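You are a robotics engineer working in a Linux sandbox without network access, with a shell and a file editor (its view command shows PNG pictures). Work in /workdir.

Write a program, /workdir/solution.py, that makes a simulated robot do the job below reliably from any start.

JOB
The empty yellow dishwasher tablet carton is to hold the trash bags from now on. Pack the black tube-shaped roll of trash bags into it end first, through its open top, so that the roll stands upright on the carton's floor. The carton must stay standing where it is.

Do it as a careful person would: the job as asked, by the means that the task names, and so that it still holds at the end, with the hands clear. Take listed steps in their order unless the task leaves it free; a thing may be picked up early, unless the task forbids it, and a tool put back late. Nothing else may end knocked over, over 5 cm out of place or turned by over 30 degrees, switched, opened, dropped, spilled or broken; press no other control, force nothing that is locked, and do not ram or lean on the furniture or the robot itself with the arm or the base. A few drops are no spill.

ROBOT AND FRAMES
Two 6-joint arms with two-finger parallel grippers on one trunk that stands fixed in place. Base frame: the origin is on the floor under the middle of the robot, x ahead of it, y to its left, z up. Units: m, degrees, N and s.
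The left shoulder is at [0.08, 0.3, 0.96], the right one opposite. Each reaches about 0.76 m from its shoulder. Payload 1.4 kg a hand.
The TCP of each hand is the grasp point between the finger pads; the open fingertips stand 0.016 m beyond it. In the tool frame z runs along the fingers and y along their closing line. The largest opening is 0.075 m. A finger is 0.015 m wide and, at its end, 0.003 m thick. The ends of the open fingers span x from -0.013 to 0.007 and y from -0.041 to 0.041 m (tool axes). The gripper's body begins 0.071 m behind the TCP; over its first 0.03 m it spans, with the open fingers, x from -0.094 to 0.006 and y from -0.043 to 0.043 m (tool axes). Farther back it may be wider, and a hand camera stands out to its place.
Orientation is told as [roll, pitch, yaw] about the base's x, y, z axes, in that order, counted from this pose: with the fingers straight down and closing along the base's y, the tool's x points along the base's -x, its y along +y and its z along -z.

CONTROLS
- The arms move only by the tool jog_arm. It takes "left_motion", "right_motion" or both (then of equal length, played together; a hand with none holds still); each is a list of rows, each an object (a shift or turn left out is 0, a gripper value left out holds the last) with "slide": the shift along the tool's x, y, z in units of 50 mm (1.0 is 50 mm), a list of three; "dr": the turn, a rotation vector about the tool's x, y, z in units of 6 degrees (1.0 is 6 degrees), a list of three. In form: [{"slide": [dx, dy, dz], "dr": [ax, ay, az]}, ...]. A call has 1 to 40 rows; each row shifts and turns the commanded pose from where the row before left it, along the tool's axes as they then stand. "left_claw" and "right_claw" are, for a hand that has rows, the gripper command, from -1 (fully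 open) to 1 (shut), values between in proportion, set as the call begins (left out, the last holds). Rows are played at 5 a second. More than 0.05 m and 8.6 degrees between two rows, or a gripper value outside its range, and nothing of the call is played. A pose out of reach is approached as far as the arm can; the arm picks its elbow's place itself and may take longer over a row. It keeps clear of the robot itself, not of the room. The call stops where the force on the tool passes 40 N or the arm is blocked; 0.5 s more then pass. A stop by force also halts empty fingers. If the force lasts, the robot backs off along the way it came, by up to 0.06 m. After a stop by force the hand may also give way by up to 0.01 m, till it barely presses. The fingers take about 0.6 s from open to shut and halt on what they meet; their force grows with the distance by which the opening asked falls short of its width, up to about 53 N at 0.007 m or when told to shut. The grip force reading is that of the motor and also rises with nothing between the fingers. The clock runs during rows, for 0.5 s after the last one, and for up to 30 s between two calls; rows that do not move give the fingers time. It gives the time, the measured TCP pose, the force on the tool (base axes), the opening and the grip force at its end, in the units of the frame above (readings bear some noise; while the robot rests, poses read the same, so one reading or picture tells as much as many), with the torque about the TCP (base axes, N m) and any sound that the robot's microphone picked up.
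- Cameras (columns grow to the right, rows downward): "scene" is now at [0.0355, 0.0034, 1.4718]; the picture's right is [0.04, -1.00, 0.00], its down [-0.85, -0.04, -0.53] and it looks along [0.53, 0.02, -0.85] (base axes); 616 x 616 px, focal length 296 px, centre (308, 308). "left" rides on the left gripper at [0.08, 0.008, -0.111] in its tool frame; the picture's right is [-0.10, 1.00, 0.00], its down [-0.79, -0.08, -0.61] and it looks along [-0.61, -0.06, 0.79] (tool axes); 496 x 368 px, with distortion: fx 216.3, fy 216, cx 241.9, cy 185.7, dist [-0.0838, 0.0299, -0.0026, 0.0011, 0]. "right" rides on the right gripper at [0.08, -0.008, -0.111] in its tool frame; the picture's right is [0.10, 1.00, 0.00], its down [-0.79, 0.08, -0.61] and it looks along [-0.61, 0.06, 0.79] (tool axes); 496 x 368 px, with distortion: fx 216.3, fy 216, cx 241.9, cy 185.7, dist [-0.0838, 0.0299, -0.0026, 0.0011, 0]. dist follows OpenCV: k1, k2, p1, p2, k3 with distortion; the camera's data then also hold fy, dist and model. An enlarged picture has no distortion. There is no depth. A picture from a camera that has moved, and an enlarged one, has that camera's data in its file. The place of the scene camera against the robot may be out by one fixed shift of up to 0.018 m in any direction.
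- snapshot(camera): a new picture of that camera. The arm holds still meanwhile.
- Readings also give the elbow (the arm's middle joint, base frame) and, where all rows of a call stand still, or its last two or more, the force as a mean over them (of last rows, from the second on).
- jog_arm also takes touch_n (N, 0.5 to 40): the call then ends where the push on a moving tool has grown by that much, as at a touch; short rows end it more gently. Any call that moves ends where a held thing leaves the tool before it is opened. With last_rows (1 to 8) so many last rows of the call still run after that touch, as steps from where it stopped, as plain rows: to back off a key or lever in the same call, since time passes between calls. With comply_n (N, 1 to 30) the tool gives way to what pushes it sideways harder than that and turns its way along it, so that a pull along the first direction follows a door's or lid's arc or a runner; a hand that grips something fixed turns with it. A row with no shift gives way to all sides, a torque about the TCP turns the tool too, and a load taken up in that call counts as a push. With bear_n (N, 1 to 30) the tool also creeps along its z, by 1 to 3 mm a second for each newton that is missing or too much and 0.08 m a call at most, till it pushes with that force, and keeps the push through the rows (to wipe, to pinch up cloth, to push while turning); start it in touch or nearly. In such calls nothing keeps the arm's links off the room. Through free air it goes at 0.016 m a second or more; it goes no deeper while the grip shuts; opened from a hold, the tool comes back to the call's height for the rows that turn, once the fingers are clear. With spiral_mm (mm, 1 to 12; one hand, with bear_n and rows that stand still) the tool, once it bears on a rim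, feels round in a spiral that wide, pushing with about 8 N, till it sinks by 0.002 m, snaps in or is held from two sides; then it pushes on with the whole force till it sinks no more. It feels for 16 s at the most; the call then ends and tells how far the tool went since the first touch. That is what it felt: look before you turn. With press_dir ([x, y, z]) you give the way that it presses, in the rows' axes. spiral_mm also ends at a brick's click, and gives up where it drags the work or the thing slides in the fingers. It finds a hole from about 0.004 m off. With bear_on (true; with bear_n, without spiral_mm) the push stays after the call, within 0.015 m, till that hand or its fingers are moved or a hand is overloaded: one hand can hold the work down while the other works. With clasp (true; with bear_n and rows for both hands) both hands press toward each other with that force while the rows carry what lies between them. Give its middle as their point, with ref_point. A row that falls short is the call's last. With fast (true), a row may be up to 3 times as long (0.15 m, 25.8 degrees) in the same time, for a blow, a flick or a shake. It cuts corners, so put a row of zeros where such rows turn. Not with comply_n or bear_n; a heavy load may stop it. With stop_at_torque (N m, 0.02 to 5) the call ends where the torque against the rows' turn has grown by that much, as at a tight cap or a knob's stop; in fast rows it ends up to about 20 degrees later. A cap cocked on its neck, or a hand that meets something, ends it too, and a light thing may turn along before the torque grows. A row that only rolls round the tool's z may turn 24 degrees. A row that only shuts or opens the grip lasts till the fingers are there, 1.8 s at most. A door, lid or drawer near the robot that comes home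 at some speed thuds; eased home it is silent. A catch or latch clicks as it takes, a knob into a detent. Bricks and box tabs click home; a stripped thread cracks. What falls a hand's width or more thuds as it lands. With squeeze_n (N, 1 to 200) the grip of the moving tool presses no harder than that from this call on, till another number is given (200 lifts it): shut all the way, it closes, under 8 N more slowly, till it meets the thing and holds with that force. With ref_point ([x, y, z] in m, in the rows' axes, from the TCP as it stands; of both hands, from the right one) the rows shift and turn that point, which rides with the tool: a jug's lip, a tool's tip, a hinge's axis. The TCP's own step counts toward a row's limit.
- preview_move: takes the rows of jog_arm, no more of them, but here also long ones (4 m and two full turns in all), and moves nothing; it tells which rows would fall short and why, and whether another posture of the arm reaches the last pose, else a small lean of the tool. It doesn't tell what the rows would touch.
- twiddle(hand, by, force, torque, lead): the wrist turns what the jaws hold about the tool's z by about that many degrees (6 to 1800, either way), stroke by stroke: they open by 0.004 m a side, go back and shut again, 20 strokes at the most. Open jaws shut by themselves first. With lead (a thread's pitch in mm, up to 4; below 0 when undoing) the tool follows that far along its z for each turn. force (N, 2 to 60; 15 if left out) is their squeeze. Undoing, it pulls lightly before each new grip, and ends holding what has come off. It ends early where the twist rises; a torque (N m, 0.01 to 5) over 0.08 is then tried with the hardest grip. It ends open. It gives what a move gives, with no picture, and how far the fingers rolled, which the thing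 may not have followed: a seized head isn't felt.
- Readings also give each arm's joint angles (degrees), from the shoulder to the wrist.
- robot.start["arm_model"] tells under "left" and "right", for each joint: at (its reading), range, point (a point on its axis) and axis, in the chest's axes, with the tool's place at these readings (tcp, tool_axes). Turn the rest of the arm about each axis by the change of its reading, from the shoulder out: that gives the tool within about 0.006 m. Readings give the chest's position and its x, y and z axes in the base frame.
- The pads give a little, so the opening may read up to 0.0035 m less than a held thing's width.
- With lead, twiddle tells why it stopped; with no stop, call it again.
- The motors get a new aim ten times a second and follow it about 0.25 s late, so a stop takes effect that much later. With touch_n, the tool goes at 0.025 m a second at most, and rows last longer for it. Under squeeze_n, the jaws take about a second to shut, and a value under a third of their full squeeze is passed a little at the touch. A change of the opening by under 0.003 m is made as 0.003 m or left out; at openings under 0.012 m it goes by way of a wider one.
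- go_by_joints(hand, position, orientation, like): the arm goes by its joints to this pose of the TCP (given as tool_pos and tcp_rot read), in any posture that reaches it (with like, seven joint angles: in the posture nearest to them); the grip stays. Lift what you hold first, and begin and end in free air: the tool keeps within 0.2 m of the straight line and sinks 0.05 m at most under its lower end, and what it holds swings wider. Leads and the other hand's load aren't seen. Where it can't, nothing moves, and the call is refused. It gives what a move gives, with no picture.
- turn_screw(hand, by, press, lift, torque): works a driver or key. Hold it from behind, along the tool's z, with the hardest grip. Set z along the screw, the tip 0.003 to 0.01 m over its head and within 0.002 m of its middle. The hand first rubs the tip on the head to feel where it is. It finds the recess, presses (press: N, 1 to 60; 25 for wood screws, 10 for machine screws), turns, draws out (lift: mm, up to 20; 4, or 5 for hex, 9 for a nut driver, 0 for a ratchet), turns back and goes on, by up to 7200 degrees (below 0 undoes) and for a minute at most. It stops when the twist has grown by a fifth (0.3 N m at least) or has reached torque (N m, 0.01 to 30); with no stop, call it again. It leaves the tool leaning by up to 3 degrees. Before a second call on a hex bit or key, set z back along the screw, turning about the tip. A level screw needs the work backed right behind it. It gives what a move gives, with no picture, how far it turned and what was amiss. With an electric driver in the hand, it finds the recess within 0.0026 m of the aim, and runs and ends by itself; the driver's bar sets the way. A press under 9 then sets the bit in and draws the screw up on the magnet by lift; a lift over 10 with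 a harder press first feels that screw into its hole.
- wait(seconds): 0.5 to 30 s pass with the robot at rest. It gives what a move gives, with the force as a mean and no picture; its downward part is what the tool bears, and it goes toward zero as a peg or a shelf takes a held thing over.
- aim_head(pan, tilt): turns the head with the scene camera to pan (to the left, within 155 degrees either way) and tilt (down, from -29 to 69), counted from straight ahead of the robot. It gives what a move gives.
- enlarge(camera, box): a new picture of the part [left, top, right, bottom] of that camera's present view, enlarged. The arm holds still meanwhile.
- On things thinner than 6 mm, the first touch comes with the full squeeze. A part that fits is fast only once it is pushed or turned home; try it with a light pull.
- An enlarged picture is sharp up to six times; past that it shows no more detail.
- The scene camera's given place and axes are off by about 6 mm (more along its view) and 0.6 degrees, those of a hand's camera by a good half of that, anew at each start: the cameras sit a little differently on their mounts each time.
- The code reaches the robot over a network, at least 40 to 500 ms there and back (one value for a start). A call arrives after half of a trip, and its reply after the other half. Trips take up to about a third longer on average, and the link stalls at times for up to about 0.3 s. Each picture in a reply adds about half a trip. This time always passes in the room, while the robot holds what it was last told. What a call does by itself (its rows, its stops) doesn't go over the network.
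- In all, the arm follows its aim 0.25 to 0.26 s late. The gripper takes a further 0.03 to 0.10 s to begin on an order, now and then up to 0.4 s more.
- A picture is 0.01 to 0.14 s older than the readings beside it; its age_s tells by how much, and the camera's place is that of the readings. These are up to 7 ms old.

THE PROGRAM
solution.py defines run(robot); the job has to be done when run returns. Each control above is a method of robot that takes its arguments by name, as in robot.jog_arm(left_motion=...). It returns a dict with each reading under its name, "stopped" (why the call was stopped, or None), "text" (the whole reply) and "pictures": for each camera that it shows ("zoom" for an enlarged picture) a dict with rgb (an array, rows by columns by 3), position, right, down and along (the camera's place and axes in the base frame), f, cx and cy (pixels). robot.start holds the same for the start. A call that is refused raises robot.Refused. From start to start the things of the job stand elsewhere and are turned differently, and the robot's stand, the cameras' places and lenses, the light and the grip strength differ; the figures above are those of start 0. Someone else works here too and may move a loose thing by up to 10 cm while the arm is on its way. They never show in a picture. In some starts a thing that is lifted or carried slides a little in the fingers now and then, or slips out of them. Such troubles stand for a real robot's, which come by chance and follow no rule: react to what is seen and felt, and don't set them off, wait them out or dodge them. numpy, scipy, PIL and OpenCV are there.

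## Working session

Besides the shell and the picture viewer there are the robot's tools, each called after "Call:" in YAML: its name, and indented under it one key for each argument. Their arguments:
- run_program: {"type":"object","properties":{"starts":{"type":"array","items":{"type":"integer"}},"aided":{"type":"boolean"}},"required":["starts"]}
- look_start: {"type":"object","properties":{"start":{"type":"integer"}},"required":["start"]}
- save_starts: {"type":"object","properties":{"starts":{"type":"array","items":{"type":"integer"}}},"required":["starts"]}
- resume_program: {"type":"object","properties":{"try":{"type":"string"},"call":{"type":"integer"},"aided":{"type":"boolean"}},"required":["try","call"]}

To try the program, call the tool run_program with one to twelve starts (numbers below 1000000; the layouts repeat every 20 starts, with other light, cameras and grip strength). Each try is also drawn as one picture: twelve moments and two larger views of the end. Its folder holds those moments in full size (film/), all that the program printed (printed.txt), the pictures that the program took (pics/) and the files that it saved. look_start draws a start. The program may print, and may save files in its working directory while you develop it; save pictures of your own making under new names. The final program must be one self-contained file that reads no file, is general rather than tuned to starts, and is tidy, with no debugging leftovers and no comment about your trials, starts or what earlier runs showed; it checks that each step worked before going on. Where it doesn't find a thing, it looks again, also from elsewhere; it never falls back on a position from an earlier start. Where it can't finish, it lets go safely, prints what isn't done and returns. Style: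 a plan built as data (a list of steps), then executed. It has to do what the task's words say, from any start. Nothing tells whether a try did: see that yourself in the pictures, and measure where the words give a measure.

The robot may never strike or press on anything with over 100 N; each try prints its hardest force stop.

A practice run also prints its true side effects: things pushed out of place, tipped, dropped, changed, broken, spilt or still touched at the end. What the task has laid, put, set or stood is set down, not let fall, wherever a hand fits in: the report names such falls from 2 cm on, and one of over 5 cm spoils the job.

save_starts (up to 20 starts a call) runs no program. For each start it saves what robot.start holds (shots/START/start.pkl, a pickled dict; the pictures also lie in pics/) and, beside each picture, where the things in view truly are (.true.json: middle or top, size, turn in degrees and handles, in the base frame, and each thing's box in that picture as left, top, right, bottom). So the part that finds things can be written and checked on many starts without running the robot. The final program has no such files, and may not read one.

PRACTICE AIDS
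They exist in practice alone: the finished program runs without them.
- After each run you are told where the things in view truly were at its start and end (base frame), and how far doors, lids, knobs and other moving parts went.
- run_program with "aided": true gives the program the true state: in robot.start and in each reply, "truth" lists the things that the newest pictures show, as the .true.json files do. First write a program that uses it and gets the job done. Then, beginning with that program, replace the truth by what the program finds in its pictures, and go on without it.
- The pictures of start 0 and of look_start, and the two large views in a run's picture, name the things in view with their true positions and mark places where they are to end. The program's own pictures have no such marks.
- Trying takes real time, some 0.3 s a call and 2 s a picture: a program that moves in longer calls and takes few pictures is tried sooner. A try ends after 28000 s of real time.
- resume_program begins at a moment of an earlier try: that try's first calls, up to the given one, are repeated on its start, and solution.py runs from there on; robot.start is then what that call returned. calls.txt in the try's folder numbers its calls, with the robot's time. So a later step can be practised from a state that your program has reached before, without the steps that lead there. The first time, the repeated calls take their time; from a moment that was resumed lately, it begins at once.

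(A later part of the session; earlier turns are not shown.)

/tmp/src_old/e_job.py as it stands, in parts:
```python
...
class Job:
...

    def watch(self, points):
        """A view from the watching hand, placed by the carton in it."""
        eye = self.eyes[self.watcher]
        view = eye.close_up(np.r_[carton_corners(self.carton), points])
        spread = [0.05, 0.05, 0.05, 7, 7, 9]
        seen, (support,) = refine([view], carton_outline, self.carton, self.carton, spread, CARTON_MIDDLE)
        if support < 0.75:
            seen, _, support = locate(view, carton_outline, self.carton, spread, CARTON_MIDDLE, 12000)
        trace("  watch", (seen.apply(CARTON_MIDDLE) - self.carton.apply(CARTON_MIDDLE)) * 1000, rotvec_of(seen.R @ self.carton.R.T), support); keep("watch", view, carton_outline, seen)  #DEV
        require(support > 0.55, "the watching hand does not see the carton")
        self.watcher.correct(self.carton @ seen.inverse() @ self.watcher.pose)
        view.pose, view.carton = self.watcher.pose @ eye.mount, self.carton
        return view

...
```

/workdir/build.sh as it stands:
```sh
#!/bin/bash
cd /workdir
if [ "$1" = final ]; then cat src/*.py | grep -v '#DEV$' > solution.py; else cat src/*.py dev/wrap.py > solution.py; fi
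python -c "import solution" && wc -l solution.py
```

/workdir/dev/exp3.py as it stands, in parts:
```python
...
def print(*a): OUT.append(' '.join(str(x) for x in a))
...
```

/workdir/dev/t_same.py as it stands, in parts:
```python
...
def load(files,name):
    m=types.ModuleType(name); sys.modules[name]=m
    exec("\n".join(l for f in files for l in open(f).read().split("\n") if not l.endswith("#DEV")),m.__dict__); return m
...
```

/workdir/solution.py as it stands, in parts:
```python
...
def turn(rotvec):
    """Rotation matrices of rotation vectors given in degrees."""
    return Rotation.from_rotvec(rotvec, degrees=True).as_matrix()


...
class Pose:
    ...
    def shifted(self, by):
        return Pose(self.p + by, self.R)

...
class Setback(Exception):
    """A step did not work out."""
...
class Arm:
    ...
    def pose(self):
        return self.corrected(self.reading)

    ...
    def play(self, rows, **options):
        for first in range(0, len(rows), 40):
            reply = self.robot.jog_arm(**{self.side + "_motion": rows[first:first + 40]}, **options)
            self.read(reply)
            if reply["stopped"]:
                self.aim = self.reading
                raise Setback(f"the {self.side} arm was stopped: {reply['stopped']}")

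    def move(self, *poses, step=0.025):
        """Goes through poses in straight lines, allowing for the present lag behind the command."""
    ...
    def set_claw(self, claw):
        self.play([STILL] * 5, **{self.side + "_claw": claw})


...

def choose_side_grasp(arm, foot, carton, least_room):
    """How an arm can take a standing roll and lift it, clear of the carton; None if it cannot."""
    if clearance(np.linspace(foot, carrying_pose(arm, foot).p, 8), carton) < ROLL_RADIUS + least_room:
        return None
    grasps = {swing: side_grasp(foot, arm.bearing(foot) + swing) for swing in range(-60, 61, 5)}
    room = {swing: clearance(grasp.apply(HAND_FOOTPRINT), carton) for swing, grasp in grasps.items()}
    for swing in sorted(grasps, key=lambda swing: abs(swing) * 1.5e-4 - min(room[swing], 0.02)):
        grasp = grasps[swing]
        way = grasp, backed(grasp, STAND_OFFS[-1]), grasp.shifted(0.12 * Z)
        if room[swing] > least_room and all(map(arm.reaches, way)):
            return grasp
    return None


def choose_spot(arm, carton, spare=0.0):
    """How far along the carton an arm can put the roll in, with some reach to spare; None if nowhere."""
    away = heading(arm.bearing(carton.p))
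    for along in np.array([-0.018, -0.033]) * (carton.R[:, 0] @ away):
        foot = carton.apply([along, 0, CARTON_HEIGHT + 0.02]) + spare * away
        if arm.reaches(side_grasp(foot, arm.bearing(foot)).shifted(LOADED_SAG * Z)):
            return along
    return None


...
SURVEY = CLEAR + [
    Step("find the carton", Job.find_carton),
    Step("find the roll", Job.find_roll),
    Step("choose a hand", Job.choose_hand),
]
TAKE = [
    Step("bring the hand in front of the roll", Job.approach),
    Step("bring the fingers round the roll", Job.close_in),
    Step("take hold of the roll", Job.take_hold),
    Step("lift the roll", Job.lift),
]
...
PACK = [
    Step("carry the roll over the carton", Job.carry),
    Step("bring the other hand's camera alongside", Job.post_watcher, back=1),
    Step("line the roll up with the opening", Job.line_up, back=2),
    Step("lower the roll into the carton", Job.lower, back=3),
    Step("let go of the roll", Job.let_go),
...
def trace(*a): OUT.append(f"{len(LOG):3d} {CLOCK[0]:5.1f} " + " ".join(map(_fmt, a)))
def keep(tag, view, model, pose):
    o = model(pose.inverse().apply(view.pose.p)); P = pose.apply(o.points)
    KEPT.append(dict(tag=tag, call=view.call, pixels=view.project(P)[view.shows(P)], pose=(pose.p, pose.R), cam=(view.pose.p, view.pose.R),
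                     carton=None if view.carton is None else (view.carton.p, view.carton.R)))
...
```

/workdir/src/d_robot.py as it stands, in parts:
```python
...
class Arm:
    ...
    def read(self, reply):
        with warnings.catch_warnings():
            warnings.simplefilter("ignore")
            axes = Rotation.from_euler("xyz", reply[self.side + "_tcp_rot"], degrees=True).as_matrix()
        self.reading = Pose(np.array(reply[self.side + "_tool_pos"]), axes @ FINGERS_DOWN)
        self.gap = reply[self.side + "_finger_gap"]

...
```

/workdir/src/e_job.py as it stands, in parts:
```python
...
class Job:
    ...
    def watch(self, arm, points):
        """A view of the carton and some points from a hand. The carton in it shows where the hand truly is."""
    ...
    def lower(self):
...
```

```bash
cd /workdir && for s in 464 463; do echo "--- $s"; grep -v "TRUE\| move \[" runs/016_start$s/out.txt | cut -c1-130 | awk '/==|SETBACK|STAGED|hand |carton/' | head -60; done
```

```text
--- 464
  0   0.0 == clear the hands
  3  10.9 == find the carton
  6  12.0 carton [514.4 -98.5 915.3] 0.47 0.93
  6  12.0 == find the roll
  8  12.0 == choose a hand
  8  12.0 STAGED choose_hand roll [ 0.1 21.8  0. ]
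  8  12.0 hand left 0.00 0.02
  8  12.0 == bring the hand in front of the roll
 10  16.4   carton moved [-0.1 -0.9 -0. ] 0.93
 12  16.4 SETBACK bring the hand in front of the roll the roll has been moved
 12  16.4 == clear the hands
 13  18.6 == find the carton
 16  19.7 carton [514.6 -99.6 909.6] 0.06 0.93
 16  19.7 == find the roll
 18  19.7 == choose a hand
 18  19.7 hand right 0.00 0.01
 18  19.7 == bring the hand in front of the roll
 20  26.1   carton moved [ 0.1 -0.   0. ] 0.34
 22  26.1 carton [ 766.2 -129.9  872.7] 0.64 0.12
 26  31.0   carton moved [ 0.1 -0.   0. ] 0.51
 32  35.1 == bring the fingers round the roll
 39  42.9 == take hold of the roll
 41  45.3 == lift the roll
 45  51.5 == carry the roll over the carton
 46  51.5   carton moved [-0.2 -0.8 -0. ] 0.38
 47  51.5 STAGED carton [-87.3  40.4   0. ]
 49  58.9   carton moved [ 4.  -4.5 -0. ] 0.05
 51  58.9 carton [514.5 -99.6 910.1] 0.01 0.93
 53  65.2 == bring the other hand's camera alongside
 54  70.7 == line the roll up with the opening
 56  70.7   carton moved [-0.1  0.2  0. ] 0.88
 62  76.5   carton moved [-0.  -0.3 -0. ] 0.90
 66  82.1   carton moved [-0. -0. -0.] 0.91
 67  82.1 == lower the roll into the carton
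 70  86.7   carton moved [-0.1 -0.4 -0. ] 0.90
 74  91.1   carton moved [ 0.1  0.2 -0. ] 0.91
 83 101.3 == let go of the roll
 86 108.6 == check that the roll stands in the carton
 87 108.6   carton moved [0.2 0.4 0. ] 0.93
 88 108.6 == clear the hands
--- 463
  0   0.0 == clear the hands
  3  10.7 == find the carton
  6  12.0 carton [546.7 -52.8 911.5] 0.56 0.93
  6  12.0 == find the roll
  8  12.0 == choose a hand
  8  12.0 STAGED choose_hand roll [-17.4  16.3   0. ]
  8  12.0 hand right 0.00 0.02
  8  12.0 == bring the hand in front of the roll
 10  17.7   carton moved [-0.3  1.1 -0. ] 0.33
 16  17.7 SETBACK bring the hand in front of the roll the roll has been moved
 16  17.7 == clear the hands
 18  27.9 == find the carton
 21  28.9 carton [546.8 -52.9 909.9] 0.04 0.93
 21  28.9 == find the roll
 23  28.9 == choose a hand
 23  28.9 hand left -0.00 0.01
 23  28.9 == bring the hand in front of the roll
 25  33.1   carton moved [ 0.1 -0.   0. ] 0.93
 29  36.6   carton moved [ 0. -0.  0.] 0.93
 35  40.9 == bring the fingers round the roll
 40  46.6 == take hold of the roll
 42  49.0 == lift the roll
 45  53.7 == carry the roll over the carton
 46  53.7   carton moved [ 0.1 -0.   0. ] 0.92
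 46  53.7 STAGED carton [-14.9 -55.7   0. ]
 46  53.7 SETBACK carry the roll over the carton the carton is out of this hand's reach
 46  53.7 == clear the hands
 55  70.3 == find the carton
 58  71.4 carton [546.7 -52.8 910.1] 0.01 0.93
 58  71.4 == find the roll
 60  71.4 == choose a hand
 60  71.4 hand right -0.00 0.02
 60  71.4 == bring the hand in front of the roll
 62  76.6   carton moved [-0.2  0.5 -0. ] 0.44
 67  80.0   carton moved [-0.1 -0.1  0. ] 0.47
 69  80.0 carton [548.4 -54.4 909. ] 0.53 0.49
 70  80.0 carton [692.1 -93.1 892.6] 0.44 0.19
 71  80.0 carton [569.5 -79.8 909.1] 0.58 0.20
 78  88.0 == bring the fingers round the roll
 90  99.2 == take hold of the roll
 92 101.8 == lift the roll
 95 106.7 == carry the roll over the carton
 96 106.7   carton moved [ 0.1  0.1 -0. ] 0.89
 98 111.0 == bring the other hand's camera alongside
 99 116.6 == line the roll up with the opening
101 116.6   carton moved [-0.3  0.1  0. ] 0.88
108 123.5   carton moved [ 0. -0.  0.] 0.88
109 123.5 == lower the roll into the carton
112 127.5   carton moved [ 0.1 -0.1  0. ] 0.88
116 131.9   carton moved [0. 0. 0.] 0.89
124 141.8 == let go of the roll
127 149.3 == check that the roll stands in the carton
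128 149.3   carton moved [-0.1 -0.   0. ] 0.91
129 149.3 == clear the hands
```

```bash
cd /workdir && ls shots/3 shots/3/pics 2>/dev/null | head -20; python - <<'EOF'
import glob,json,re,numpy as np
true={}
for f in glob.glob('shots/*/pics/*scene*.true.json')+glob.glob('shots/*/*scene*.true.json'):
    k=int(f.split('/')[1])%20; t=json.load(open(f)); t=t['things'] if isinstance(t,dict) else t
    for x in t:
        if x['name']=='roll of trash bags': true[k]=np.array(x['centre'][:2])*1000
print(len(true))
ds=[]
for d in sorted(glob.glob('runs/0*')):
    try: L=open(d+'/out.txt').read().split('\n')
    except: continue
    if any('STAGED' in l for l in L): continue
    k=int(d.split('start')[1])%20
    i=next((i for i,l in enumerate(L) if '== choose a hand' in l),None)
    if i is None or k not in true: continue
    r=[l for l in L[:i] if ' roll [' in l]
    if not r: continue
    v=[float(x) for x in re.findall(r'-?\d+\.?\d*',r[-1].split('roll')[1])][:2]
    ds.append((np.linalg.norm(v-true[k]),d))
print(len(ds),sorted(ds)[-4:])
EOF
grep -l "has been moved\|left the fingers" runs/*/out.txt | xargs grep -L STAGED
```

```text
shots/3:
pics
start.pkl

shots/3/pics:
000_left.json
000_left.png
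000_left.true.json
000_right.json
000_right.png
000_right.true.json
000_scene.json
000_scene.png
000_scene.true.json
20
49 [(np.float64(19.067249408344118), 'runs/009_start406'), (np.float64(21.18584433059018), 'runs/011_start333335'), (np.float64(21.763501556505126), 'runs/015_start1009'), (np.float64(22.37878459613033), 'runs/009_start402')]
runs/008_start303/out.txt
```

```bash
cd /workdir && grep SETBACK runs/008_start303/out.txt | cut -c1-150; python - <<'EOF'
import glob,json,re,numpy as np
np.set_printoptions(precision=1,suppress=True)
true={}
for f in glob.glob('shots/*/pics/*scene*.true.json'):
    k=int(f.split('/')[1])%20; t=json.load(open(f)); t=t['things'] if isinstance(t,dict) else t
    d={x['name']:np.array(x['centre'][:2])*1000 for x in t}
    if 'roll of trash bags' in d and 'dishwasher tablet box' in d: true[k]=d
ds=[]
for d in sorted(glob.glob('runs/0*')):
    try: L=open(d+'/out.txt').read().split('\n')
    except: continue
    if any('STAGED' in l for l in L): continue
    k=int(d.split('start')[1])%20
    i=next((i for i,l in enumerate(L) if '== choose a hand' in l),None)
    if i is None or k not in true: continue
    g=lambda w:np.array([float(x) for x in re.findall(r'-?\d+\.?\d*',[l for l in L[:i] if f' {w} [' in l][-1].split(w)[1])][:2])
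    try: e=(g('roll')-g('carton'))-(true[k]['roll of trash bags']-true[k]['dishwasher tablet box'])
    except IndexError: continue
    ds.append((round(float(np.linalg.norm(e)),1),d))
print(len(ds),sorted(ds)[-4:])
EOF
```

```text
 32  33.1 SETBACK carry the roll over the carton the carton is out of this hand's reach
 49  55.5 SETBACK bring the fingers round the roll the carton has been moved
 59  66.1 SETBACK bring the fingers round the roll the carton has been moved
 69  76.6 SETBACK bring the fingers round the roll the carton has been moved
 80  87.5 SETBACK bring the fingers round the roll the carton has been moved
 91  98.4 SETBACK bring the fingers round the roll the carton has been movedTraceback (most recent call last):
  File "<stdin>", line 6, in <module>
KeyError: 'centre'
```

```bash
cd /workdir && python - <<'EOF'
import glob,json,re,numpy as np
np.set_printoptions(precision=1,suppress=True)
true={}
for f in glob.glob('shots/*/pics/*scene*.true.json'):
    k=int(f.split('/')[1])%20; t=json.load(open(f)); t=t['things'] if isinstance(t,dict) else t
    d={x['name']:np.array(x['centre'][:2])*1000 for x in t if 'centre' in x}
    if 'roll of trash bags' in d and 'dishwasher tablet box' in d: true[k]=d
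ds=[]
for d in sorted(glob.glob('runs/0*')):
    try: L=open(d+'/out.txt').read().split('\n')
    except: continue
    if any('STAGED' in l for l in L): continue
    k=int(d.split('start')[1])%20
    i=next((i for i,l in enumerate(L) if '== choose a hand' in l),None)
    if i is None or k not in true: continue
    g=lambda w:np.array([float(x) for x in re.findall(r'-?\d+\.?\d*',[l for l in L[:i] if f' {w} [' in l][-1].split(w)[1])][:2])
    try: e=(g('roll')-g('carton'))-(true[k]['roll of trash bags']-true[k]['dishwasher tablet box'])
    except IndexError: continue
    ds.append((round(float(np.linalg.norm(e)),1),d))
print(len(ds),sorted(ds)[-4:])
EOF
```

```text
49 [(6.3, 'runs/009_start410'), (6.6, 'runs/015_start1009'), (7.0, 'runs/015_start1023'), (7.1, 'runs/009_start403')]
```

```bash
cd /workdir && cat > dev/stage_paths.py <<'EOF'

def _run(robot):
    """Forces the rare paths, chosen by where the roll truly stands."""
    t = robot.start["truth"]; t = t["things"] if isinstance(t, dict) else t
    y = next(x for x in t if x["name"] == "roll of trash bags")["centre"][1]
    g = globals()
    def replace(name, new):
        inner = getattr(Job, name); setattr(Job, name, new)
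        for step in SURVEY + TAKE + PACK:
            if step.action is inner: step.action = new
        return inner
    if y > 0.24:
        trace("STAGED relay")
        spot, grasp = choose_spot, choose_side_grasp
        g["choose_spot"] = lambda arm, *a: None if arm.side == "left" else spot(arm, *a)
        g["choose_side_grasp"] = lambda arm, foot, *a: None if arm.side == "right" and foot[1] > 0.19 else grasp(arm, foot, *a)
    elif y > 0.19:
        trace("STAGED give up")
        g["ROUNDS"] = 1
        def fail(self): raise Setback("staged")
        replace("lower", fail)
    else:
        trace("STAGED loss")
        def lift(self):
            if not done:
                done.append(1)
                arm = self.worker
                arm.move(arm.pose.shifted((0.05 if y > 0.1 else 0.12) * Z), step=0.02)
                arm.play([{"slide": [-0.3, 0, 0]}] * 4, **{arm.side + "_claw": -1})
                arm.set_claw(1)
            inner(self)
        done = []
        inner = replace("lift", lift)
    _orig(robot)
EOF
./build.sh && cat dev/stage_paths.py >> solution.py && python -c "import solution" && echo ok
```

```text
1167 solution.py
ok
```

Call:
run_program:
  starts: [1201,1204,1209,1202,1207,1208]
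  aided: true

```text
start 1201: the program ran to its end; ended at 142 s after 115 calls; force stops 0; side effects: none; picture: runs/017_start1201/film.png
truly, at the start (base frame, m): roll of trash bags middle [0.47, 0.281, 1.005], turned -5.0 degrees; dishwasher tablet box middle [0.44, -0.057, 0.997], turned 124.0 degrees; wide utensil drawer middle [0.565, 0.518, 0.756], slid to 0.0 (shut 0.0, open 0.42); cutlery drawer middle [0.569, -0.097, 0.758], slid to 0.0 (shut 0.0, open 0.42); mug middle [0.655, -0.29, 0.957], turned -130.0 degrees; tumbler middle [0.66, -0.085, 0.956], turned -90.0 degrees
truly, at the end (base frame, m): roll of trash bags middle [0.441, -0.059, 1.008], turned -18.0 degrees; dishwasher tablet box middle [0.44, -0.057, 0.997], turned 124.0 degrees
truly, parts that move: wide utensil drawer slides from 0 (shut) to 420 (open) mm: 0 at the start, 0 to 0 on the way, 0 at the end; cutlery drawer slides from 0 (shut) to 420 (open) mm: 0 at the start, 0 to 0 on the way, 0 at the end
Done: the roll stands in the carton.

start 1204: the program ran to its end; ended at 129 s after 101 calls; force stops 0; side effects: none; picture: runs/017_start1204/film.png
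truly, at the start (base frame, m): roll of trash bags middle [0.46, 0.25, 1.005], turned 174.0 degrees; tab box top [0.506, -0.098, 0.913], turned -10.0 degrees; dishwasher tablet box middle [0.506, -0.098, 0.997], turned -10.0 degrees; wide utensil drawer middle [0.565, 0.468, 0.756], slid to 0.0 (shut 0.0, open 0.42); cutlery drawer middle [0.569, -0.147, 0.758], slid to 0.0 (shut 0.0, open 0.42); mug middle [0.655, -0.34, 0.957], turned -130.0 degrees; tumbler middle [0.66, -0.135, 0.956], turned -90.0 degrees; side plate middle [0.713, 0.39, 0.92], turned -90.0 degrees; mug middle [0.73, -0.22, 0.957], turned 140.0 degrees
truly, at the end (base frame, m): roll of trash bags middle [0.491, -0.095, 1.008], turned 138.0 degrees; tab box top [0.506, -0.098, 0.913], turned -10.0 degrees; dishwasher tablet box middle [0.506, -0.098, 0.997], turned -10.0 degrees
truly, parts that move: wide utensil drawer slides from 0 (shut) to 420 (open) mm: 0 at the start, 0 to 0 on the way, 0 at the end; cutlery drawer slides from 0 (shut) to 420 (open) mm: 0 at the start, 0 to 0 on the way, 0 at the end
Done: the roll stands in the carton.

start 1209: the program ran to its end; ended at 156 s after 102 calls; force stops 0; side effects: none; picture: runs/017_start1209/film.png
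truly, at the start (base frame, m): roll of trash bags middle [0.538, 0.203, 1.005], turned -47.0 degrees; tab box top [0.414, -0.074, 0.913], turned -114.0 degrees; dishwasher tablet box middle [0.414, -0.074, 0.997], turned -114.0 degrees; cutlery drawer middle [0.569, -0.097, 0.758], slid to 0.0 (shut 0.0, open 0.42); wide utensil drawer middle [0.565, 0.518, 0.756], slid to 0.0 (shut 0.0, open 0.42); mug middle [0.655, -0.29, 0.957], turned -130.0 degrees; potato middle [0.685, 0.185, 0.939], turned -70.0 degrees; tumbler middle [0.66, -0.085, 0.956], turned -90.0 degrees; cucumber end middle [0.675, 0.085, 0.933], turned -90.0 degrees; spoon middle [0.705, 0.297, 0.919], turned -10.0 degrees; side plate middle [0.713, 0.44, 0.92], turned -90.0 degrees
truly, at the end (base frame, m): roll of trash bags middle [0.551, 0.2, 1.005], turned -43.0 degrees; dishwasher tablet box middle [0.414, -0.074, 0.997], turned -114.0 degrees; mug middle [0.655, -0.29, 0.957], turned -130.0 degrees
truly, parts that move: cutlery drawer slides from 0 (shut) to 420 (open) mm: 0 at the start, 0 to 0 on the way, 0 at the end; wide utensil drawer slides from 0 (shut) to 420 (open) mm: 0 at the start, 0 to 0 on the way, 0 at the end
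Could not lower the roll into the carton: staged.
Could not lower the roll into the carton: staged.
Could not lower the roll into the carton: staged.
Could not lower the roll into the carton: staged.
Not done: the roll does not stand in the carton.

start 1202: the program ran to its end; ended at 126 s after 102 calls; force stops 0; side effects: none; picture: runs/017_start1202/film.png
truly, at the start (base frame, m): roll of trash bags middle [0.485, 0.121, 1.005], turned -49.0 degrees; tab box top [0.422, -0.085, 0.913], turned -47.0 degrees; dishwasher tablet box middle [0.422, -0.085, 0.997], turned -47.0 degrees; cutlery drawer middle [0.569, -0.147, 0.758], slid to 0.0 (shut 0.0, open 0.42); wide utensil drawer middle [0.565, 0.468, 0.756], slid to 0.0 (shut 0.0, open 0.42); mug middle [0.655, -0.34, 0.957], turned -130.0 degrees; tumbler middle [0.66, -0.135, 0.956], turned -90.0 degrees; potato middle [0.685, 0.135, 0.939], turned -70.0 degrees; side plate middle [0.713, 0.39, 0.92], turned -90.0 degrees; spoon middle [0.705, 0.247, 0.919], turned -10.0 degrees; mug middle [0.73, -0.22, 0.957], turned 140.0 degrees
truly, at the end (base frame, m): roll of trash bags middle [0.42, -0.084, 1.008], turned -47.0 degrees; dishwasher tablet box middle [0.422, -0.085, 0.997], turned -46.0 degrees
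truly, parts that move: cutlery drawer slides from 0 (shut) to 420 (open) mm: 0 at the start, 0 to 0 on the way, 0 at the end; wide utensil drawer slides from 0 (shut) to 420 (open) mm: 0 at the start, 0 to 0 on the way, 0 at the end
Could not lift the roll: the roll has left the fingers.
Done: the roll stands in the carton.

start 1207: the program ran to its end; ended at 143 s after 97 calls; force stops 0; side effects: none; picture: runs/017_start1207/film.png
truly, at the start (base frame, m): roll of trash bags middle [0.454, 0.072, 1.005], turned 62.0 degrees; dishwasher tablet box middle [0.422, -0.141, 0.997], turned -127.0 degrees; cutlery drawer middle [0.569, -0.197, 0.758], slid to 0.0 (shut 0.0, open 0.42); wide utensil drawer middle [0.565, 0.418, 0.756], slid to 0.0 (shut 0.0, open 0.42); mug middle [0.655, -0.39, 0.957], turned -130.0 degrees; tumbler middle [0.66, -0.185, 0.956], turned -90.0 degrees; side plate middle [0.713, 0.34, 0.92], turned -90.0 degrees; potato middle [0.685, 0.085, 0.939], turned -70.0 degrees; mug middle [0.73, -0.27, 0.957], turned 140.0 degrees; spoon middle [0.705, 0.197, 0.919], turned -10.0 degrees
truly, at the end (base frame, m): roll of trash bags middle [0.411, -0.152, 1.008], turned 41.0 degrees; dishwasher tablet box middle [0.422, -0.141, 0.997], turned -127.0 degrees
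truly, parts that move: cutlery drawer slides from 0 (shut) to 420 (open) mm: 0 at the start, 0 to 0 on the way, 0 at the end; wide utensil drawer slides from 0 (shut) to 420 (open) mm: 0 at the start, 0 to 0 on the way, 0 at the end
Could not lift the roll: the roll has left the fingers.
Done: the roll stands in the carton.

start 1208: the program ran to its end; ended at 177 s after 103 calls; force stops 0; side effects: none; picture: runs/017_start1208/film.png
truly, at the start (base frame, m): roll of trash bags middle [0.491, 0.071, 1.005], turned -49.0 degrees; tab box top [0.507, -0.065, 0.913], turned -177.0 degrees; cutlery drawer middle [0.569, -0.247, 0.758], slid to 0.0 (shut 0.0, open 0.42); wide utensil drawer middle [0.565, 0.368, 0.756], slid to 0.0 (shut 0.0, open 0.42); dishwasher tablet box middle [0.507, -0.065, 0.997], turned -177.0 degrees; tumbler middle [0.66, -0.235, 0.956], turned -90.0 degrees; mug middle [0.655, -0.44, 0.957], turned -130.0 degrees; side plate middle [0.713, 0.29, 0.92], turned -90.0 degrees; mug middle [0.73, -0.32, 0.957], turned 140.0 degrees; carrot top middle [0.7, -0.11, 0.933], turned -90.0 degrees; cucumber end middle [0.675, -0.065, 0.933], turned -90.0 degrees
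truly, at the end (base frame, m): roll of trash bags middle [0.489, -0.067, 1.008], turned -42.0 degrees; tab box top [0.507, -0.065, 0.913], turned -177.0 degrees; dishwasher tablet box middle [0.507, -0.065, 0.997], turned -177.0 degrees
truly, parts that move: cutlery drawer slides from 0 (shut) to 420 (open) mm: 0 at the start, 0 to 0 on the way, 0 at the end; wide utensil drawer slides from 0 (shut) to 420 (open) mm: 0 at the start, 0 to 0 on the way, 0 at the end
Could not lift the roll: the roll has left the fingers.
Done: the roll stands in the carton.
```

```bash
cd /workdir && ./build.sh final && grep -n "trace\|keep(\|judge\|#DEV\|open(\|pickle\|truth" solution.py; sed -n 1,75p solution.py; echo ...; sed -n '/finding things on the counter/,/the robot$/p' solution.py
```

```text
1110 solution.py
"""Packs the roll of trash bags upright into the empty carton.

The head camera finds both things by their outlines. One hand takes the standing roll from the side, just under its
top, and carries it over the carton. The other hand's camera watches from the side while the roll is lined up with the
opening and lowered. The carton is never gripped: where it shows in a picture tells where a camera truly is.
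"""
import warnings
from dataclasses import dataclass
from itertools import product
from typing import Callable

import cv2
import numpy as np
from scipy.optimize import least_squares
from scipy.spatial.transform import Rotation

# Known sizes, in metres.
COUNTER_Z = 0.91
CARTON_BODY = np.array([0.073, 0.034])  # half length and half width
CARTON_RIM = np.array([0.069, 0.0315])
CARTON_EDGES = {  # from and to in mm, and points on it; mirrored for the other faces
    "side rim": ((-58, 31.5, 175), (58, 31.5, 175), 23),
    "end rim": ((69.1, -20, 174.6), (69.1, 20, 174.6), 8),
    "side foot": ((-65, 34, 0), (65, 34, 0), 26),
    "end foot": ((73.2, -26, 0), (73.2, 26, 0), 10),
    "side flap": ((70.3, 31.4, 150), (66, 29.4, 172), 8),
    "end flap": ((70.4, 31.7, 150), (67.7, 27.9, 172), 8),
    "corner": ((72.9, 33.7, 10), (72.8, 33.6, 138), 26),
    "panel top": ((73, -22, 129), (73, 22, 129), 8),
    "panel edge": ((73, 30, 15), (73, 30, 125), 22),
}
CARTON_HEIGHT = 0.175
CARTON_FLOOR = 0.003
ROLL_RADIUS = 0.0258
ROLL_LENGTH = 0.19
ROLL_BEVEL = 0.0012
ROLL_BAND = (0.057, 0.127)  # the label lies between these heights, the rest is black

X, Y, Z = np.eye(3)
CARTON_MIDDLE = 0.12 * Z
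ROLL_MIDDLE = ROLL_LENGTH / 2 * Z
ROLL_TOP = ROLL_LENGTH * Z
FINGERS_DOWN = np.diag([-1.0, 1.0, -1.0])
FINGER_EDGES = [  # of one open finger, in the tool frame: from, to, points on it, way out
    ([0.0057, 0.0401, 0.0152], [0.0058, 0.0448, -0.0110], 8, Y),
    ([0.0058, 0.0448, -0.0110], [0.0059, 0.0610, -0.0497], 12, Y),
    ([-0.0126, 0.0375, 0.0084], [-0.0918, 0.0377, -0.0944], 14, -Y),
    ([0.0057, 0.0376, 0.0152], [0.0057, 0.0404, 0.0152], 3, Z),
]
FINGER_BOX = [70, 5, 410, 257]  # the part of a hand camera's picture that holds the fingers and what is between them
FINGER_UNDERSIDE = 0.007
HAND_FOOTPRINT = np.array([[0, side * np.interp(z, [-0.06, 0.016], [0.065, 0.042]), z]
                           for z in np.arange(0.016, -0.3, -0.01) for side in (-1, 0, 1)])

# How the job is done.
TOP_IN_HAND = np.array([-0.022, 0, -0.002])  # the middle of the roll's top, in the tool frame
STAND_OFFS = (0.12, 0.09, 0.055)  # how far short of the roll the hand may stop to look
REST_RADIUS = 0.26
TRAVEL_Z = 1.24
CARRY_Z = 1.285
CARRY_RADIUS = 0.58
LOADED_SAG = 0.025
WATCH_Z = 1.14
SEARCH_Z = 1.21  # a hand that watches from this height is clear of a standing roll
WATCH_DISTANCE = 0.28
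WATCH_ANGLES = (75, 60, 90, 45, 30)  # between the views of the head and of the watching hand
LOOKOUTS = [(3, 46, 0), (22, 42, 40), (-18, 42, 40), (3, 58, 20)]  # head pan, head tilt, hands swung aside
STILL = {"slide": [0, 0, 0]}
ROUNDS = 6
RETRIES = 3


# ---------------------------------------------------------------- geometry

def unit(v):
...
# ---------------------------------------------------------------- finding things on the counter

def counter_spots(step):
    """A grid over the part of the counter that the arms reach."""
    xs, ys = np.meshgrid(np.arange(0.26, 0.80, step), np.arange(-0.55, 0.60, step))
    return np.c_[xs.ravel(), ys.ravel(), np.full(xs.size, COUNTER_Z)]


def facing(places, eye):
    """Upright frames with their x turned to the eye."""
    xs = unit((eye - places) * [1, 1, 0])
    return np.stack([xs, np.cross(Z, xs), np.broadcast_to(Z, xs.shape)], -1)


def likeliest(merits, places, axes, count):
    """The best few poses that are not the same thing."""
    return [Pose(places[k], axes[k]) for k in distinct(merits, places, 0.04, count) if merits[k] > 0.15]


def carton_guesses(view):
    """Where the carton may stand, likeliest first."""
    eye = view.pose.p
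    spots = counter_spots(0.008)
    front = spots + 0.05 * unit((eye - spots) * [1, 1, 0])
    yellow = view.sample(view.project(front[:, None] + np.linspace(0.1, 0.2, 8)[:, None] * Z))[..., 1]
    spots = spots[yellow.max(1) > 0.6]
    if not len(spots):
        return []
    found = []
    for yaw in range(0, 180, 10):
        axes = facing(spots, eye) @ turn(yaw * Z)
        outline = carton_outline(turn(-yaw * Z) @ [0.45, 0, eye[2] - COUNTER_Z])
        found.append((scores(view, outline, spots, axes, 0.006), spots, axes))
    return likeliest(*map(np.concatenate, zip(*found)), 3)


def roll_guesses(view):
    """Where the roll may stand, likeliest first."""
    eye = view.pose.p
    spots = counter_spots(0.006)
    bare = np.median(view.sample(view.project(spots[::7, None] + ROLL_MIDDLE))[..., 0])
    probes = spots[:, None] + ROLL_MIDDLE + np.array([0.05, 0.065, 0.08, -0.05, -0.065, -0.08])[:, None] * Z
    dark = view.sample(view.project(probes))[..., 0] < bare - 0.4
    spots = spots[(dark.sum(1) >= 2) & ((view.shows(probes) & ~dark).sum(1) <= 2)]
    if not len(spots):
        return []
    axes = facing(spots, eye)
    outline = roll_outline(np.mean((eye - spots)[:, None] @ axes, axis=(0, 1)))
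    return likeliest(scores(view, outline, spots, axes, 0.006), spots, axes, 4)


# ---------------------------------------------------------------- the robot
```

```bash
cd /workdir && sed -n '/^# -* the job/,$p' solution.py
```

```text
# ---------------------------------------------------------------- the job

class Job:
    """What is known of the two things, and the steps that a plan is made of."""

    def __init__(self, robot):
        self.robot = robot
        self.arms = [Arm(robot, side) for side in ("left", "right")]
        self.eyes = {arm: HandCamera(robot, arm) for arm in self.arms}
        self.head = HeadCamera(robot)
        self.worker = self.arms[0]
        self.carton = self.roll = None  # poses in the base frame
        self.grasp = None  # the tool's pose for taking the roll
        self.grip = None  # the roll's pose in the tool frame, while it is held
        self.along = None  # where along the carton the roll goes in
        self.postings = 0  # how often a hand has been sent to watch
        self.failures = dict.fromkeys(self.arms, 0)
        self.packed = False

    @property
    def watcher(self):
        return self.arms[self.worker is self.arms[0]]

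    def holds_roll(self):
        reply = self.robot.wait(seconds=0.5)
        for arm in self.arms:
            arm.read(reply)
        return self.grip is not None and self.worker.gap > 0.04

    def holding(self, foot, azimuth):
        """The tool's pose with the held roll upright and its foot there."""
        axes = tool_axes(azimuth)
        axes = turn_onto(axes @ self.grip.axis, Z) @ axes
        return Pose(foot - axes @ self.grip.p, axes)

    def over_spot(self, height):
        foot = self.carton.apply([self.along, 0, height])
        return self.holding(foot, self.worker.bearing(foot))

    # ------------------------------------------------------------ looking

    def lookouts(self):
        """Takes up one way of looking at the counter after another."""
        for pan, tilt, swing in LOOKOUTS:
            for arm in self.arms if swing else ():
                arm.move(rest_pose(arm, swing))
            self.robot.aim_head(pan=pan, tilt=tilt)
            yield

    def sight_carton(self):
        """Searches the head's view for the carton. That it stands on the counter shows how the camera is off."""
        for guess in carton_guesses(self.head.look()):
            view = self.head.close_up(carton_corners(guess))
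            fit = locate([view], carton_outline, guess, [0.03, 0.03, 0.02, 0.7, 0.7, 20], CARTON_MIDDLE, 8000)
            if fit.support > 0.72:
                self.carton = Pose(np.r_[fit.pose.p[:2], COUNTER_Z], turn(azimuth_of(fit.pose.R[:, 0]) * Z))
                self.head.fix = self.carton @ fit.pose.inverse() @ self.head.fix
                return True
        return False

    def follow_carton(self, view):
        """Whether a view of the head shows the carton plainly near its last place, or half hidden right there."""
        fit = refine([view], carton_outline, self.carton, [0.03, 0.03, 0, 0, 0, 10], CARTON_MIDDLE)
        shift = np.abs(carton_corners(fit.pose) - carton_corners(self.carton)).max()
        if fit.support > 0.75:
            self.carton = fit.pose
        view.carton = self.carton
        return fit.support > (0.5 if shift < 0.002 else 0.75)

    def sight_carton_again(self):
        return self.follow_carton(self.head.close_up(carton_corners(self.carton))) or self.sight_carton()

    def sight_roll(self, camera):
        """Searches a camera's view for the roll on the counter."""
        for guess in roll_guesses(camera.look(self.carton)):
            view = camera.close_up(roll_corners(guess), self.carton)
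            fit = locate([view], roll_outline, guess, [0.02, 0.02, 0.002, 0.5, 0.5, 0], ROLL_MIDDLE)
            if fit.support > 0.54 and fit.merit > 1 and clearance(fit.pose.p, self.carton) > 0.015:
                self.roll = Pose(np.r_[fit.pose.p[:2], COUNTER_Z], np.eye(3))
                return True
        return False

    def check_nothing_moved(self):
        """Looks whether the two things are still where the grasp was chosen for. The hand may hide either."""
        carton, roll = self.carton, self.roll
        self.sight_carton_again()
        swung = CARTON_BODY[0] * abs(self.carton.R[:, 0] @ carton.R[:, 1])
        require(np.linalg.norm(self.carton.p - carton.p) + swung < 0.01, "the carton has been moved")
        self.sight_roll(self.head)
        require(np.linalg.norm(self.roll.p - roll.p) < 0.01, "the roll has been moved")

    def sight_roll_ahead(self, shift, lean):
        """Finds the roll with the working hand's camera, and from it where the hand truly is."""
        arm = self.worker
        view = self.eyes[arm].between_fingers(self.carton)
        spread = [shift] * 3 + [lean, lean, 0]
        fit = locate([view], roll_outline, self.roll, spread, ROLL_TOP, 6000 if shift > 0.02 else 2000)
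        seen = fit.pose
        require(fit.support > 0.62 and fit.merit > 1, "the roll is not ahead of the fingers")
        level = turn_onto(seen.axis, self.roll.axis)
        arm.correct(Pose(self.roll.apply(ROLL_TOP) + level @ (arm.pose.p - seen.apply(ROLL_TOP)), level @ arm.pose.R))

    def sight_grip(self):
        """Checks that the roll is in the fingers, and finds whether it has slid there."""
        arm = self.worker
        require(arm.gap > 0.04, "the roll has left the fingers")
        view = self.eyes[arm].between_fingers(self.carton)
        kept = refine([view], roll_outline, arm.pose @ self.grip, [0.0003] * 3 + [0.1] * 3, ROLL_TOP)
        slid = locate([view], roll_outline, arm.pose @ self.grip, [0.012, 0, 0.02, 0, 2, 0], ROLL_TOP, 1500)
        if slid.support > max(kept.support, 0.3) + 0.2:
            self.grip = arm.pose.inverse() @ slid.pose

    def watch(self, arm, points):
        """A view of the carton and some points from a hand. The carton in it shows where the hand truly is."""
        eye = self.eyes[arm]
        view = eye.close_up(np.r_[carton_corners(self.carton), points])
        spread = [0.05, 0.05, 0.05, 7, 7, 9]
        fit = refine([view], carton_outline, self.carton, spread, CARTON_MIDDLE)
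        if fit.support < 0.7:
            sought = locate([view], carton_outline, self.carton, spread, CARTON_MIDDLE, 12000)
            fit = sought if sought.support > fit.support else fit
        require(fit.support > 0.55, f"the {arm.side} hand does not see the carton")
        arm.correct(self.carton @ fit.pose.inverse() @ arm.pose)
        view.pose, view.carton = arm.pose @ eye.mount, self.carton
        return view

    def two_views(self, points):
        """The carton and some points from the watching hand and from the head."""
        above = self.head.close_up(np.r_[carton_corners(self.carton), points])
        require(self.follow_carton(above), "the carton is no longer where it was")
        return self.watch(self.watcher, points), above

    def sight_held_roll(self, doubts):
        """Finds the held roll from the side and from above. Gives its pose in the carton's frame."""
        arm = self.worker
        self.sight_grip()
        guess = arm.pose @ self.grip
        beside, above = self.two_views(roll_corners(guess, ROLL_LENGTH - 0.02))
        beside.ceiling, above.ceiling = arm.pose.p[2] - 0.015, arm.pose.p[2] - 0.045
        fits = []
        for doubt in doubts:
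            spread = [doubt] * 3 + [min(350 * doubt, 6)] * 2 + [0]
            fits.append(locate([beside, above], roll_outline, guess, spread, ROLL_TOP, 5000))
            if fits[-1].support > 0.58:
                break
        fit = max(fits, key=lambda fit: fit.merit)
        require(fit.support > 0.45, "the held roll cannot be made out")
        arm.correct(fit.pose @ self.grip.inverse())
        return self.carton.inverse() @ fit.pose

    def sight_packed_roll(self):
        """Whether the roll's top stands out of the carton as that of an upright roll on its floor does."""
        views = self.two_views(carton_corners(self.carton, ROLL_LENGTH + 0.02))
        upright = self.carton.shifted(CARTON_FLOOR * Z)
        fit = locate(views, roll_outline, upright, [0.042, 0.005, 0.004, 0.6, 0.6, 0], ROLL_TOP)
        self.packed = fit.merit > 0.92 and min(fit.likenesses) > 0.2
        return self.packed

    # ------------------------------------------------------------ steps: surveying

    def withdraw(self, arm):
        """Takes an empty hand straight up, and then to its rest."""
        if arm.gap < 0.07:
            arm.set_claw(-1)
        pose = arm.pose
        if np.linalg.norm(pose.p - rest_pose(arm).p) < 0.05:
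            return
        if pose.axis[2] < -0.7:  # hanging fingers first get back from the counter's edge and above it
            pose = pose.shifted(-0.015 * heading(arm.bearing(pose.p)))
            upward = [pose.shifted(0.02 * Z * (pose.p[2] < 0.98)), at_height(pose, max(pose.p[2], 1.0))]
        else:
            upward = [at_height(pose, max(pose.p[2], TRAVEL_Z))]
        arm.move(*upward, rest_pose(arm), step=0.03)

    def clear_hands(self):
        if self.holds_roll():
            self.withdraw(self.watcher)
            self.set_down()
        self.grip = None
        for arm in (self.worker, self.watcher):
            self.withdraw(arm)
            arm.correct(arm.reading)

    def find_carton(self):
        require(any(self.sight_carton() for _ in self.lookouts()), "it is not to be seen standing")

    def find_roll(self):
        if self.sight_roll(self.head):
            return
        self.post_watcher(SEARCH_Z)
        if self.sight_packed_roll() or self.sight_roll(self.eyes[self.watcher]):
            return
        self.withdraw(self.watcher)
        sightings = (self.sight_carton() and self.sight_roll(self.head) for _ in self.lookouts())
        require(any(sightings), "it is not to be seen standing")

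    def choose_hand(self):
        """Prefers a hand that has room to take the roll, reaches the carton easily and has not failed before."""
        def drawbacks(arm):
            out_of_reach, stretched = (choose_spot(arm, self.carton, spare) is None for spare in (0, 0.03))
            return out_of_reach, self.failures[arm] + stretched

        if self.packed:
            return
        for least_room, arm in product((0.015, 0.004), sorted(self.arms, key=drawbacks)):
            self.grasp = choose_side_grasp(arm, self.roll.p, self.carton, least_room)
            if self.grasp is not None:
                self.worker, self.along = arm, choose_spot(arm, self.carton)
                return
        raise Setback("neither hand can get at the roll")

    # ------------------------------------------------------------ steps: taking the roll

    def approach(self):
        arm, grasp = self.worker, self.grasp
        stops = [backed(grasp, distance) for distance in STAND_OFFS]
        far, near = next(filter(arm.reaches, stops), stops[-1]), stops[-1]
        arm.move(at_height(arm.pose, TRAVEL_Z), at_height(far, TRAVEL_Z), step=0.03)
        self.check_nothing_moved()
        arm.move(far.shifted(0.025 * Z), step=0.02)
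        self.check_nothing_moved()
        self.eyes[arm].calibrate()
        self.sight_roll_ahead(0.04, 7)
        arm.settle(near, within=0.006, step=0.02)
        self.sight_roll_ahead(0.012, 4)

    def close_in(self):
        arm, grasp = self.worker, self.grasp
        for _ in range(4):
            arm.settle(grasp, within=0.0025, step=0.01)
            self.sight_roll_ahead(0.01, 2.5)
            miss = grasp.inverse() @ arm.pose
            if np.abs(miss.p).max() < 0.003 and np.abs(rotvec_of(miss.R)).max() < 2:
                return
        require(np.linalg.norm(arm.pose.p - grasp.p) < 0.008, "the fingers do not get round the roll")

    def take_hold(self):
        arm = self.worker
        grip = arm.pose.inverse() @ Pose(self.roll.p, turn(azimuth_of(arm.pose.axis) * Z))
        arm.set_claw(1)
        require(0.044 < arm.gap < 0.058, "the fingers did not shut on the roll")
        view = self.eyes[arm].between_fingers(self.carton)
        fit = locate([view], roll_outline, arm.pose @ grip, [0.004] * 3 + [1.5, 1.5, 0], ROLL_TOP, 1000)
        self.grip = arm.pose.inverse() @ fit.pose if fit.support > 0.5 else grip

    def lift(self):
        arm = self.worker
        start, high = arm.pose, carrying_pose(arm, arm.pose.p)
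        nose_up = Pose(np.zeros(3), turn(-4 * Y))  # the load will tip the hand down by about that much
        arm.move(start.shifted(0.03 * Z) @ nose_up, start.shifted(0.13 * Z) @ nose_up, high @ nose_up, step=0.02)
        arm.settle(high, within=0.008)
        self.sight_grip()
        require(self.grip.apply(ROLL_TOP)[0] < -0.006, "the roll has slid too far down in the fingers")

    def set_down(self):
        """Stands the held roll on the counter, near its old place, where a hand that reaches the carton gets at it."""
        arm = self.worker
        packers = [other for other in self.arms if choose_spot(other, self.carton) is not None]
        shares = np.linspace(0, 1, 7)
        feet = [self.roll.p + (self.carton.p - self.roll.p) * [a, b, 0] for a in shares[::3] for b in shares]
        feet.sort(key=lambda foot: np.linalg.norm(foot - self.roll.p))

        def suits(foot):
            return all(choose_side_grasp(other, foot, self.carton, 0.02) for other in {arm, *packers[-1:]})

        foot = self.roll.p if arm in packers else next(filter(suits, feet), self.roll.p)
        grasp = choose_side_grasp(arm, foot, self.carton, 0) or self.grasp
        self.rise()
        down = self.holding(foot, azimuth_of(grasp.axis))
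        arm.move(carrying_pose(arm, foot), down.shifted(0.13 * Z), step=0.02)
        self.sight_grip()
        down = self.holding(foot, azimuth_of(grasp.axis))
        arm.settle(down.shifted(0.03 * Z), within=0.004, play=0.006)
        arm.move(down.shifted(-0.015 * Z), step=0.005)
        self.let_go()

    # ------------------------------------------------------------ steps: packing

    def rise(self):
        if self.worker.pose.p[2] < CARRY_Z - 0.008:
            self.worker.move(at_height(self.worker.pose, CARRY_Z), step=0.012)

    def carry(self):
        arm = self.worker
        self.rise()
        self.withdraw(self.watcher)
        if not self.sight_carton_again():  # the working arm may hide it
            arm.move(at_height(rest_pose(arm, 20), CARRY_Z), step=0.02)
            require(self.sight_carton_again(), "the carton is not to be seen standing")
        self.along = choose_spot(arm, self.carton)
        require(self.along is not None, "the carton is out of this hand's reach")
        arm.settle(self.over_spot(CARTON_HEIGHT + 0.035), within=0.005, play=0.006, step=0.02, tries=3)

    def post_watcher(self, height=WATCH_Z):
        """Brings the free hand's camera beside the carton, each time to another place."""
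        arm = self.watcher
        poses = watch_poses(self.eyes[arm], self.carton, self.head.overview.pose.p, height)
        require(poses, "no hand reaches a view of the carton from the side")
        pose = poses[self.postings % len(poses)]
        self.postings += 1
        arm.move(at_height(arm.pose, height + 0.05), pose.shifted(0.05 * Z), pose, step=0.03)

    def line_up(self):
        self.sight_held_roll((0.013, 0.035))
        for height in (0.016, 0.012, 0.012, 0.012, 0.012):
            self.worker.settle(self.over_spot(CARTON_HEIGHT + height), play=0.006, step=0.008)
            roll = self.sight_held_roll((0.005, 0.013))
            along, across, above = roll.p - [self.along, 0, CARTON_HEIGHT]
            if abs(along) < 0.006 and abs(across) < 0.002 and above < 0.02 and roll.tilt < 2:
                return
        raise Setback("the roll does not come to rest over the opening")

    def lower(self):
        arm = self.worker
        for height in (0.15, 0.105):
            arm.move(self.over_spot(height), step=0.007)
            roll = self.sight_held_roll((0.004, 0.013))
            require(roll.p[2] < height + 0.016, "the roll is caught on the carton")
        arm.settle(self.over_spot(0.055), within=0.003, play=0.008, step=0.008, tries=2)
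        self.sight_grip()
        lowest = max(CARTON_FLOOR, CARTON_HEIGHT + FINGER_UNDERSIDE + 0.001 - self.grip.inverse().p[2])
        for above in (0.012, 0.003, 0):
            arm.move(self.over_spot(lowest + above), step=0.005)
        require((arm.pose @ self.grip).p[2] - COUNTER_Z < lowest + 0.014, "the roll does not go all the way down")

    def let_go(self):
        self.grip = None
        self.worker.set_claw(-1)
        require(self.worker.gap > 0.065, "the fingers did not open")
        self.worker.move(self.worker.pose.shifted(0.04 * Z), step=0.012)
        self.withdraw(self.worker)

    def inspect(self):
        require(self.sight_packed_roll(), "the roll is not seen standing in the carton")


# ---------------------------------------------------------------- the plan

@dataclass
class Step:
    name: str
    action: Callable
    back: int = None  # after a setback with the roll still held, go on from so many steps back


CLEAR = [Step("clear the hands", Job.clear_hands)]
SURVEY = CLEAR + [
    Step("find the carton", Job.find_carton),
    Step("find the roll", Job.find_roll),
    Step("choose a hand", Job.choose_hand),
]
TAKE = [
    Step("bring the hand in front of the roll", Job.approach),
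    Step("bring the fingers round the roll", Job.close_in),
    Step("take hold of the roll", Job.take_hold),
    Step("lift the roll", Job.lift),
]
PASS_ON = [Step("stand the roll where the other hand reaches it", Job.set_down)]
PACK = [
    Step("carry the roll over the carton", Job.carry),
    Step("bring the other hand's camera alongside", Job.post_watcher, back=1),
    Step("line the roll up with the opening", Job.line_up, back=2),
    Step("lower the roll into the carton", Job.lower, back=3),
    Step("let go of the roll", Job.let_go),
    Step("check that the roll stands in the carton", Job.inspect),
]


def plan_for(job):
    """The steps that the survey calls for."""
    if job.packed:
        return []
    return TAKE + (PASS_ON if job.along is None else PACK)


def execute(job, plan):
    """Carries out a plan. Tells whether it got to the end."""
    index, retries = 0, RETRIES
    while index < len(plan):
        step = plan[index]
        try:
            step.action(job)
            index += 1
        except (Setback, job.robot.Refused) as setback:
            print(f"Could not {step.name}: {setback}.")
            if step.back is None or retries == 0 or not job.holds_roll():
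                return False
            index, retries = index - step.back, retries - 1
    return True


def run(robot):
    job = Job(robot)
    for _ in range(ROUNDS):
        if execute(job, SURVEY) and not execute(job, plan_for(job)):
            job.failures[job.worker] += 1
        if job.packed:
            break
    clear = execute(job, CLEAR) or execute(job, CLEAR)
    print("Done: the roll stands in the carton." if job.packed else "Not done: the roll does not stand in the carton.")
    if not clear:
        print("Not done: the hands are not clear.")
```

```bash
cd /workdir && python - <<'EOF'
def sub(p, old, new):
    s=open(p).read(); assert s.count(old)==1, (p, old, s.count(old)); open(p,'w').write(s.replace(old,new))
e='src/e_job.py'
sub(e,'''    def watch(self, arm, points):
        """A view of the carton and some points from a hand. The carton in it shows where the hand truly is."""
        eye = self.eyes[arm]
''','''    def watch(self, points):
        """The watching hand's view of the carton and some points. The carton in it shows where that hand truly is."""
        arm = self.watcher
        eye = self.eyes[arm]
''')
sub(e,'return self.watch(self.watcher, points), above','return self.watch(points), above')
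sub(e,'''        """Finds the held roll from the side and from above. Gives its pose in the carton's frame."""
''','''        """Finds the held roll in two views, searching as widely as each doubt in turn. Gives it in the carton's frame."""
'''.replace("searching as widely as each doubt in turn","within each doubt (m) in turn"))
sub(e,'''        """Takes an empty hand straight up, and then to its rest."""
''','''        """Opens a hand, takes it straight up, and then to its rest."""
''')
sub(e,'''    def lower(self):
        arm = self.worker
''','''    def lower(self):
        """Lowers the roll till it reaches the floor or the fingers, which do not fit in, are at the rim."""
        arm = self.worker
''')
EOF
./build.sh final && awk 'length>120{print FILENAME": "FNR}' solution.py; grep -c "trace\|keep(\|judge\|#DEV" solution.py; md5sum solution.py; cp solution.py backup/final_candidate1.py
```

```text
1112 solution.py
0
0735fa5365fed0881d38b3d4df350b78  solution.py
```

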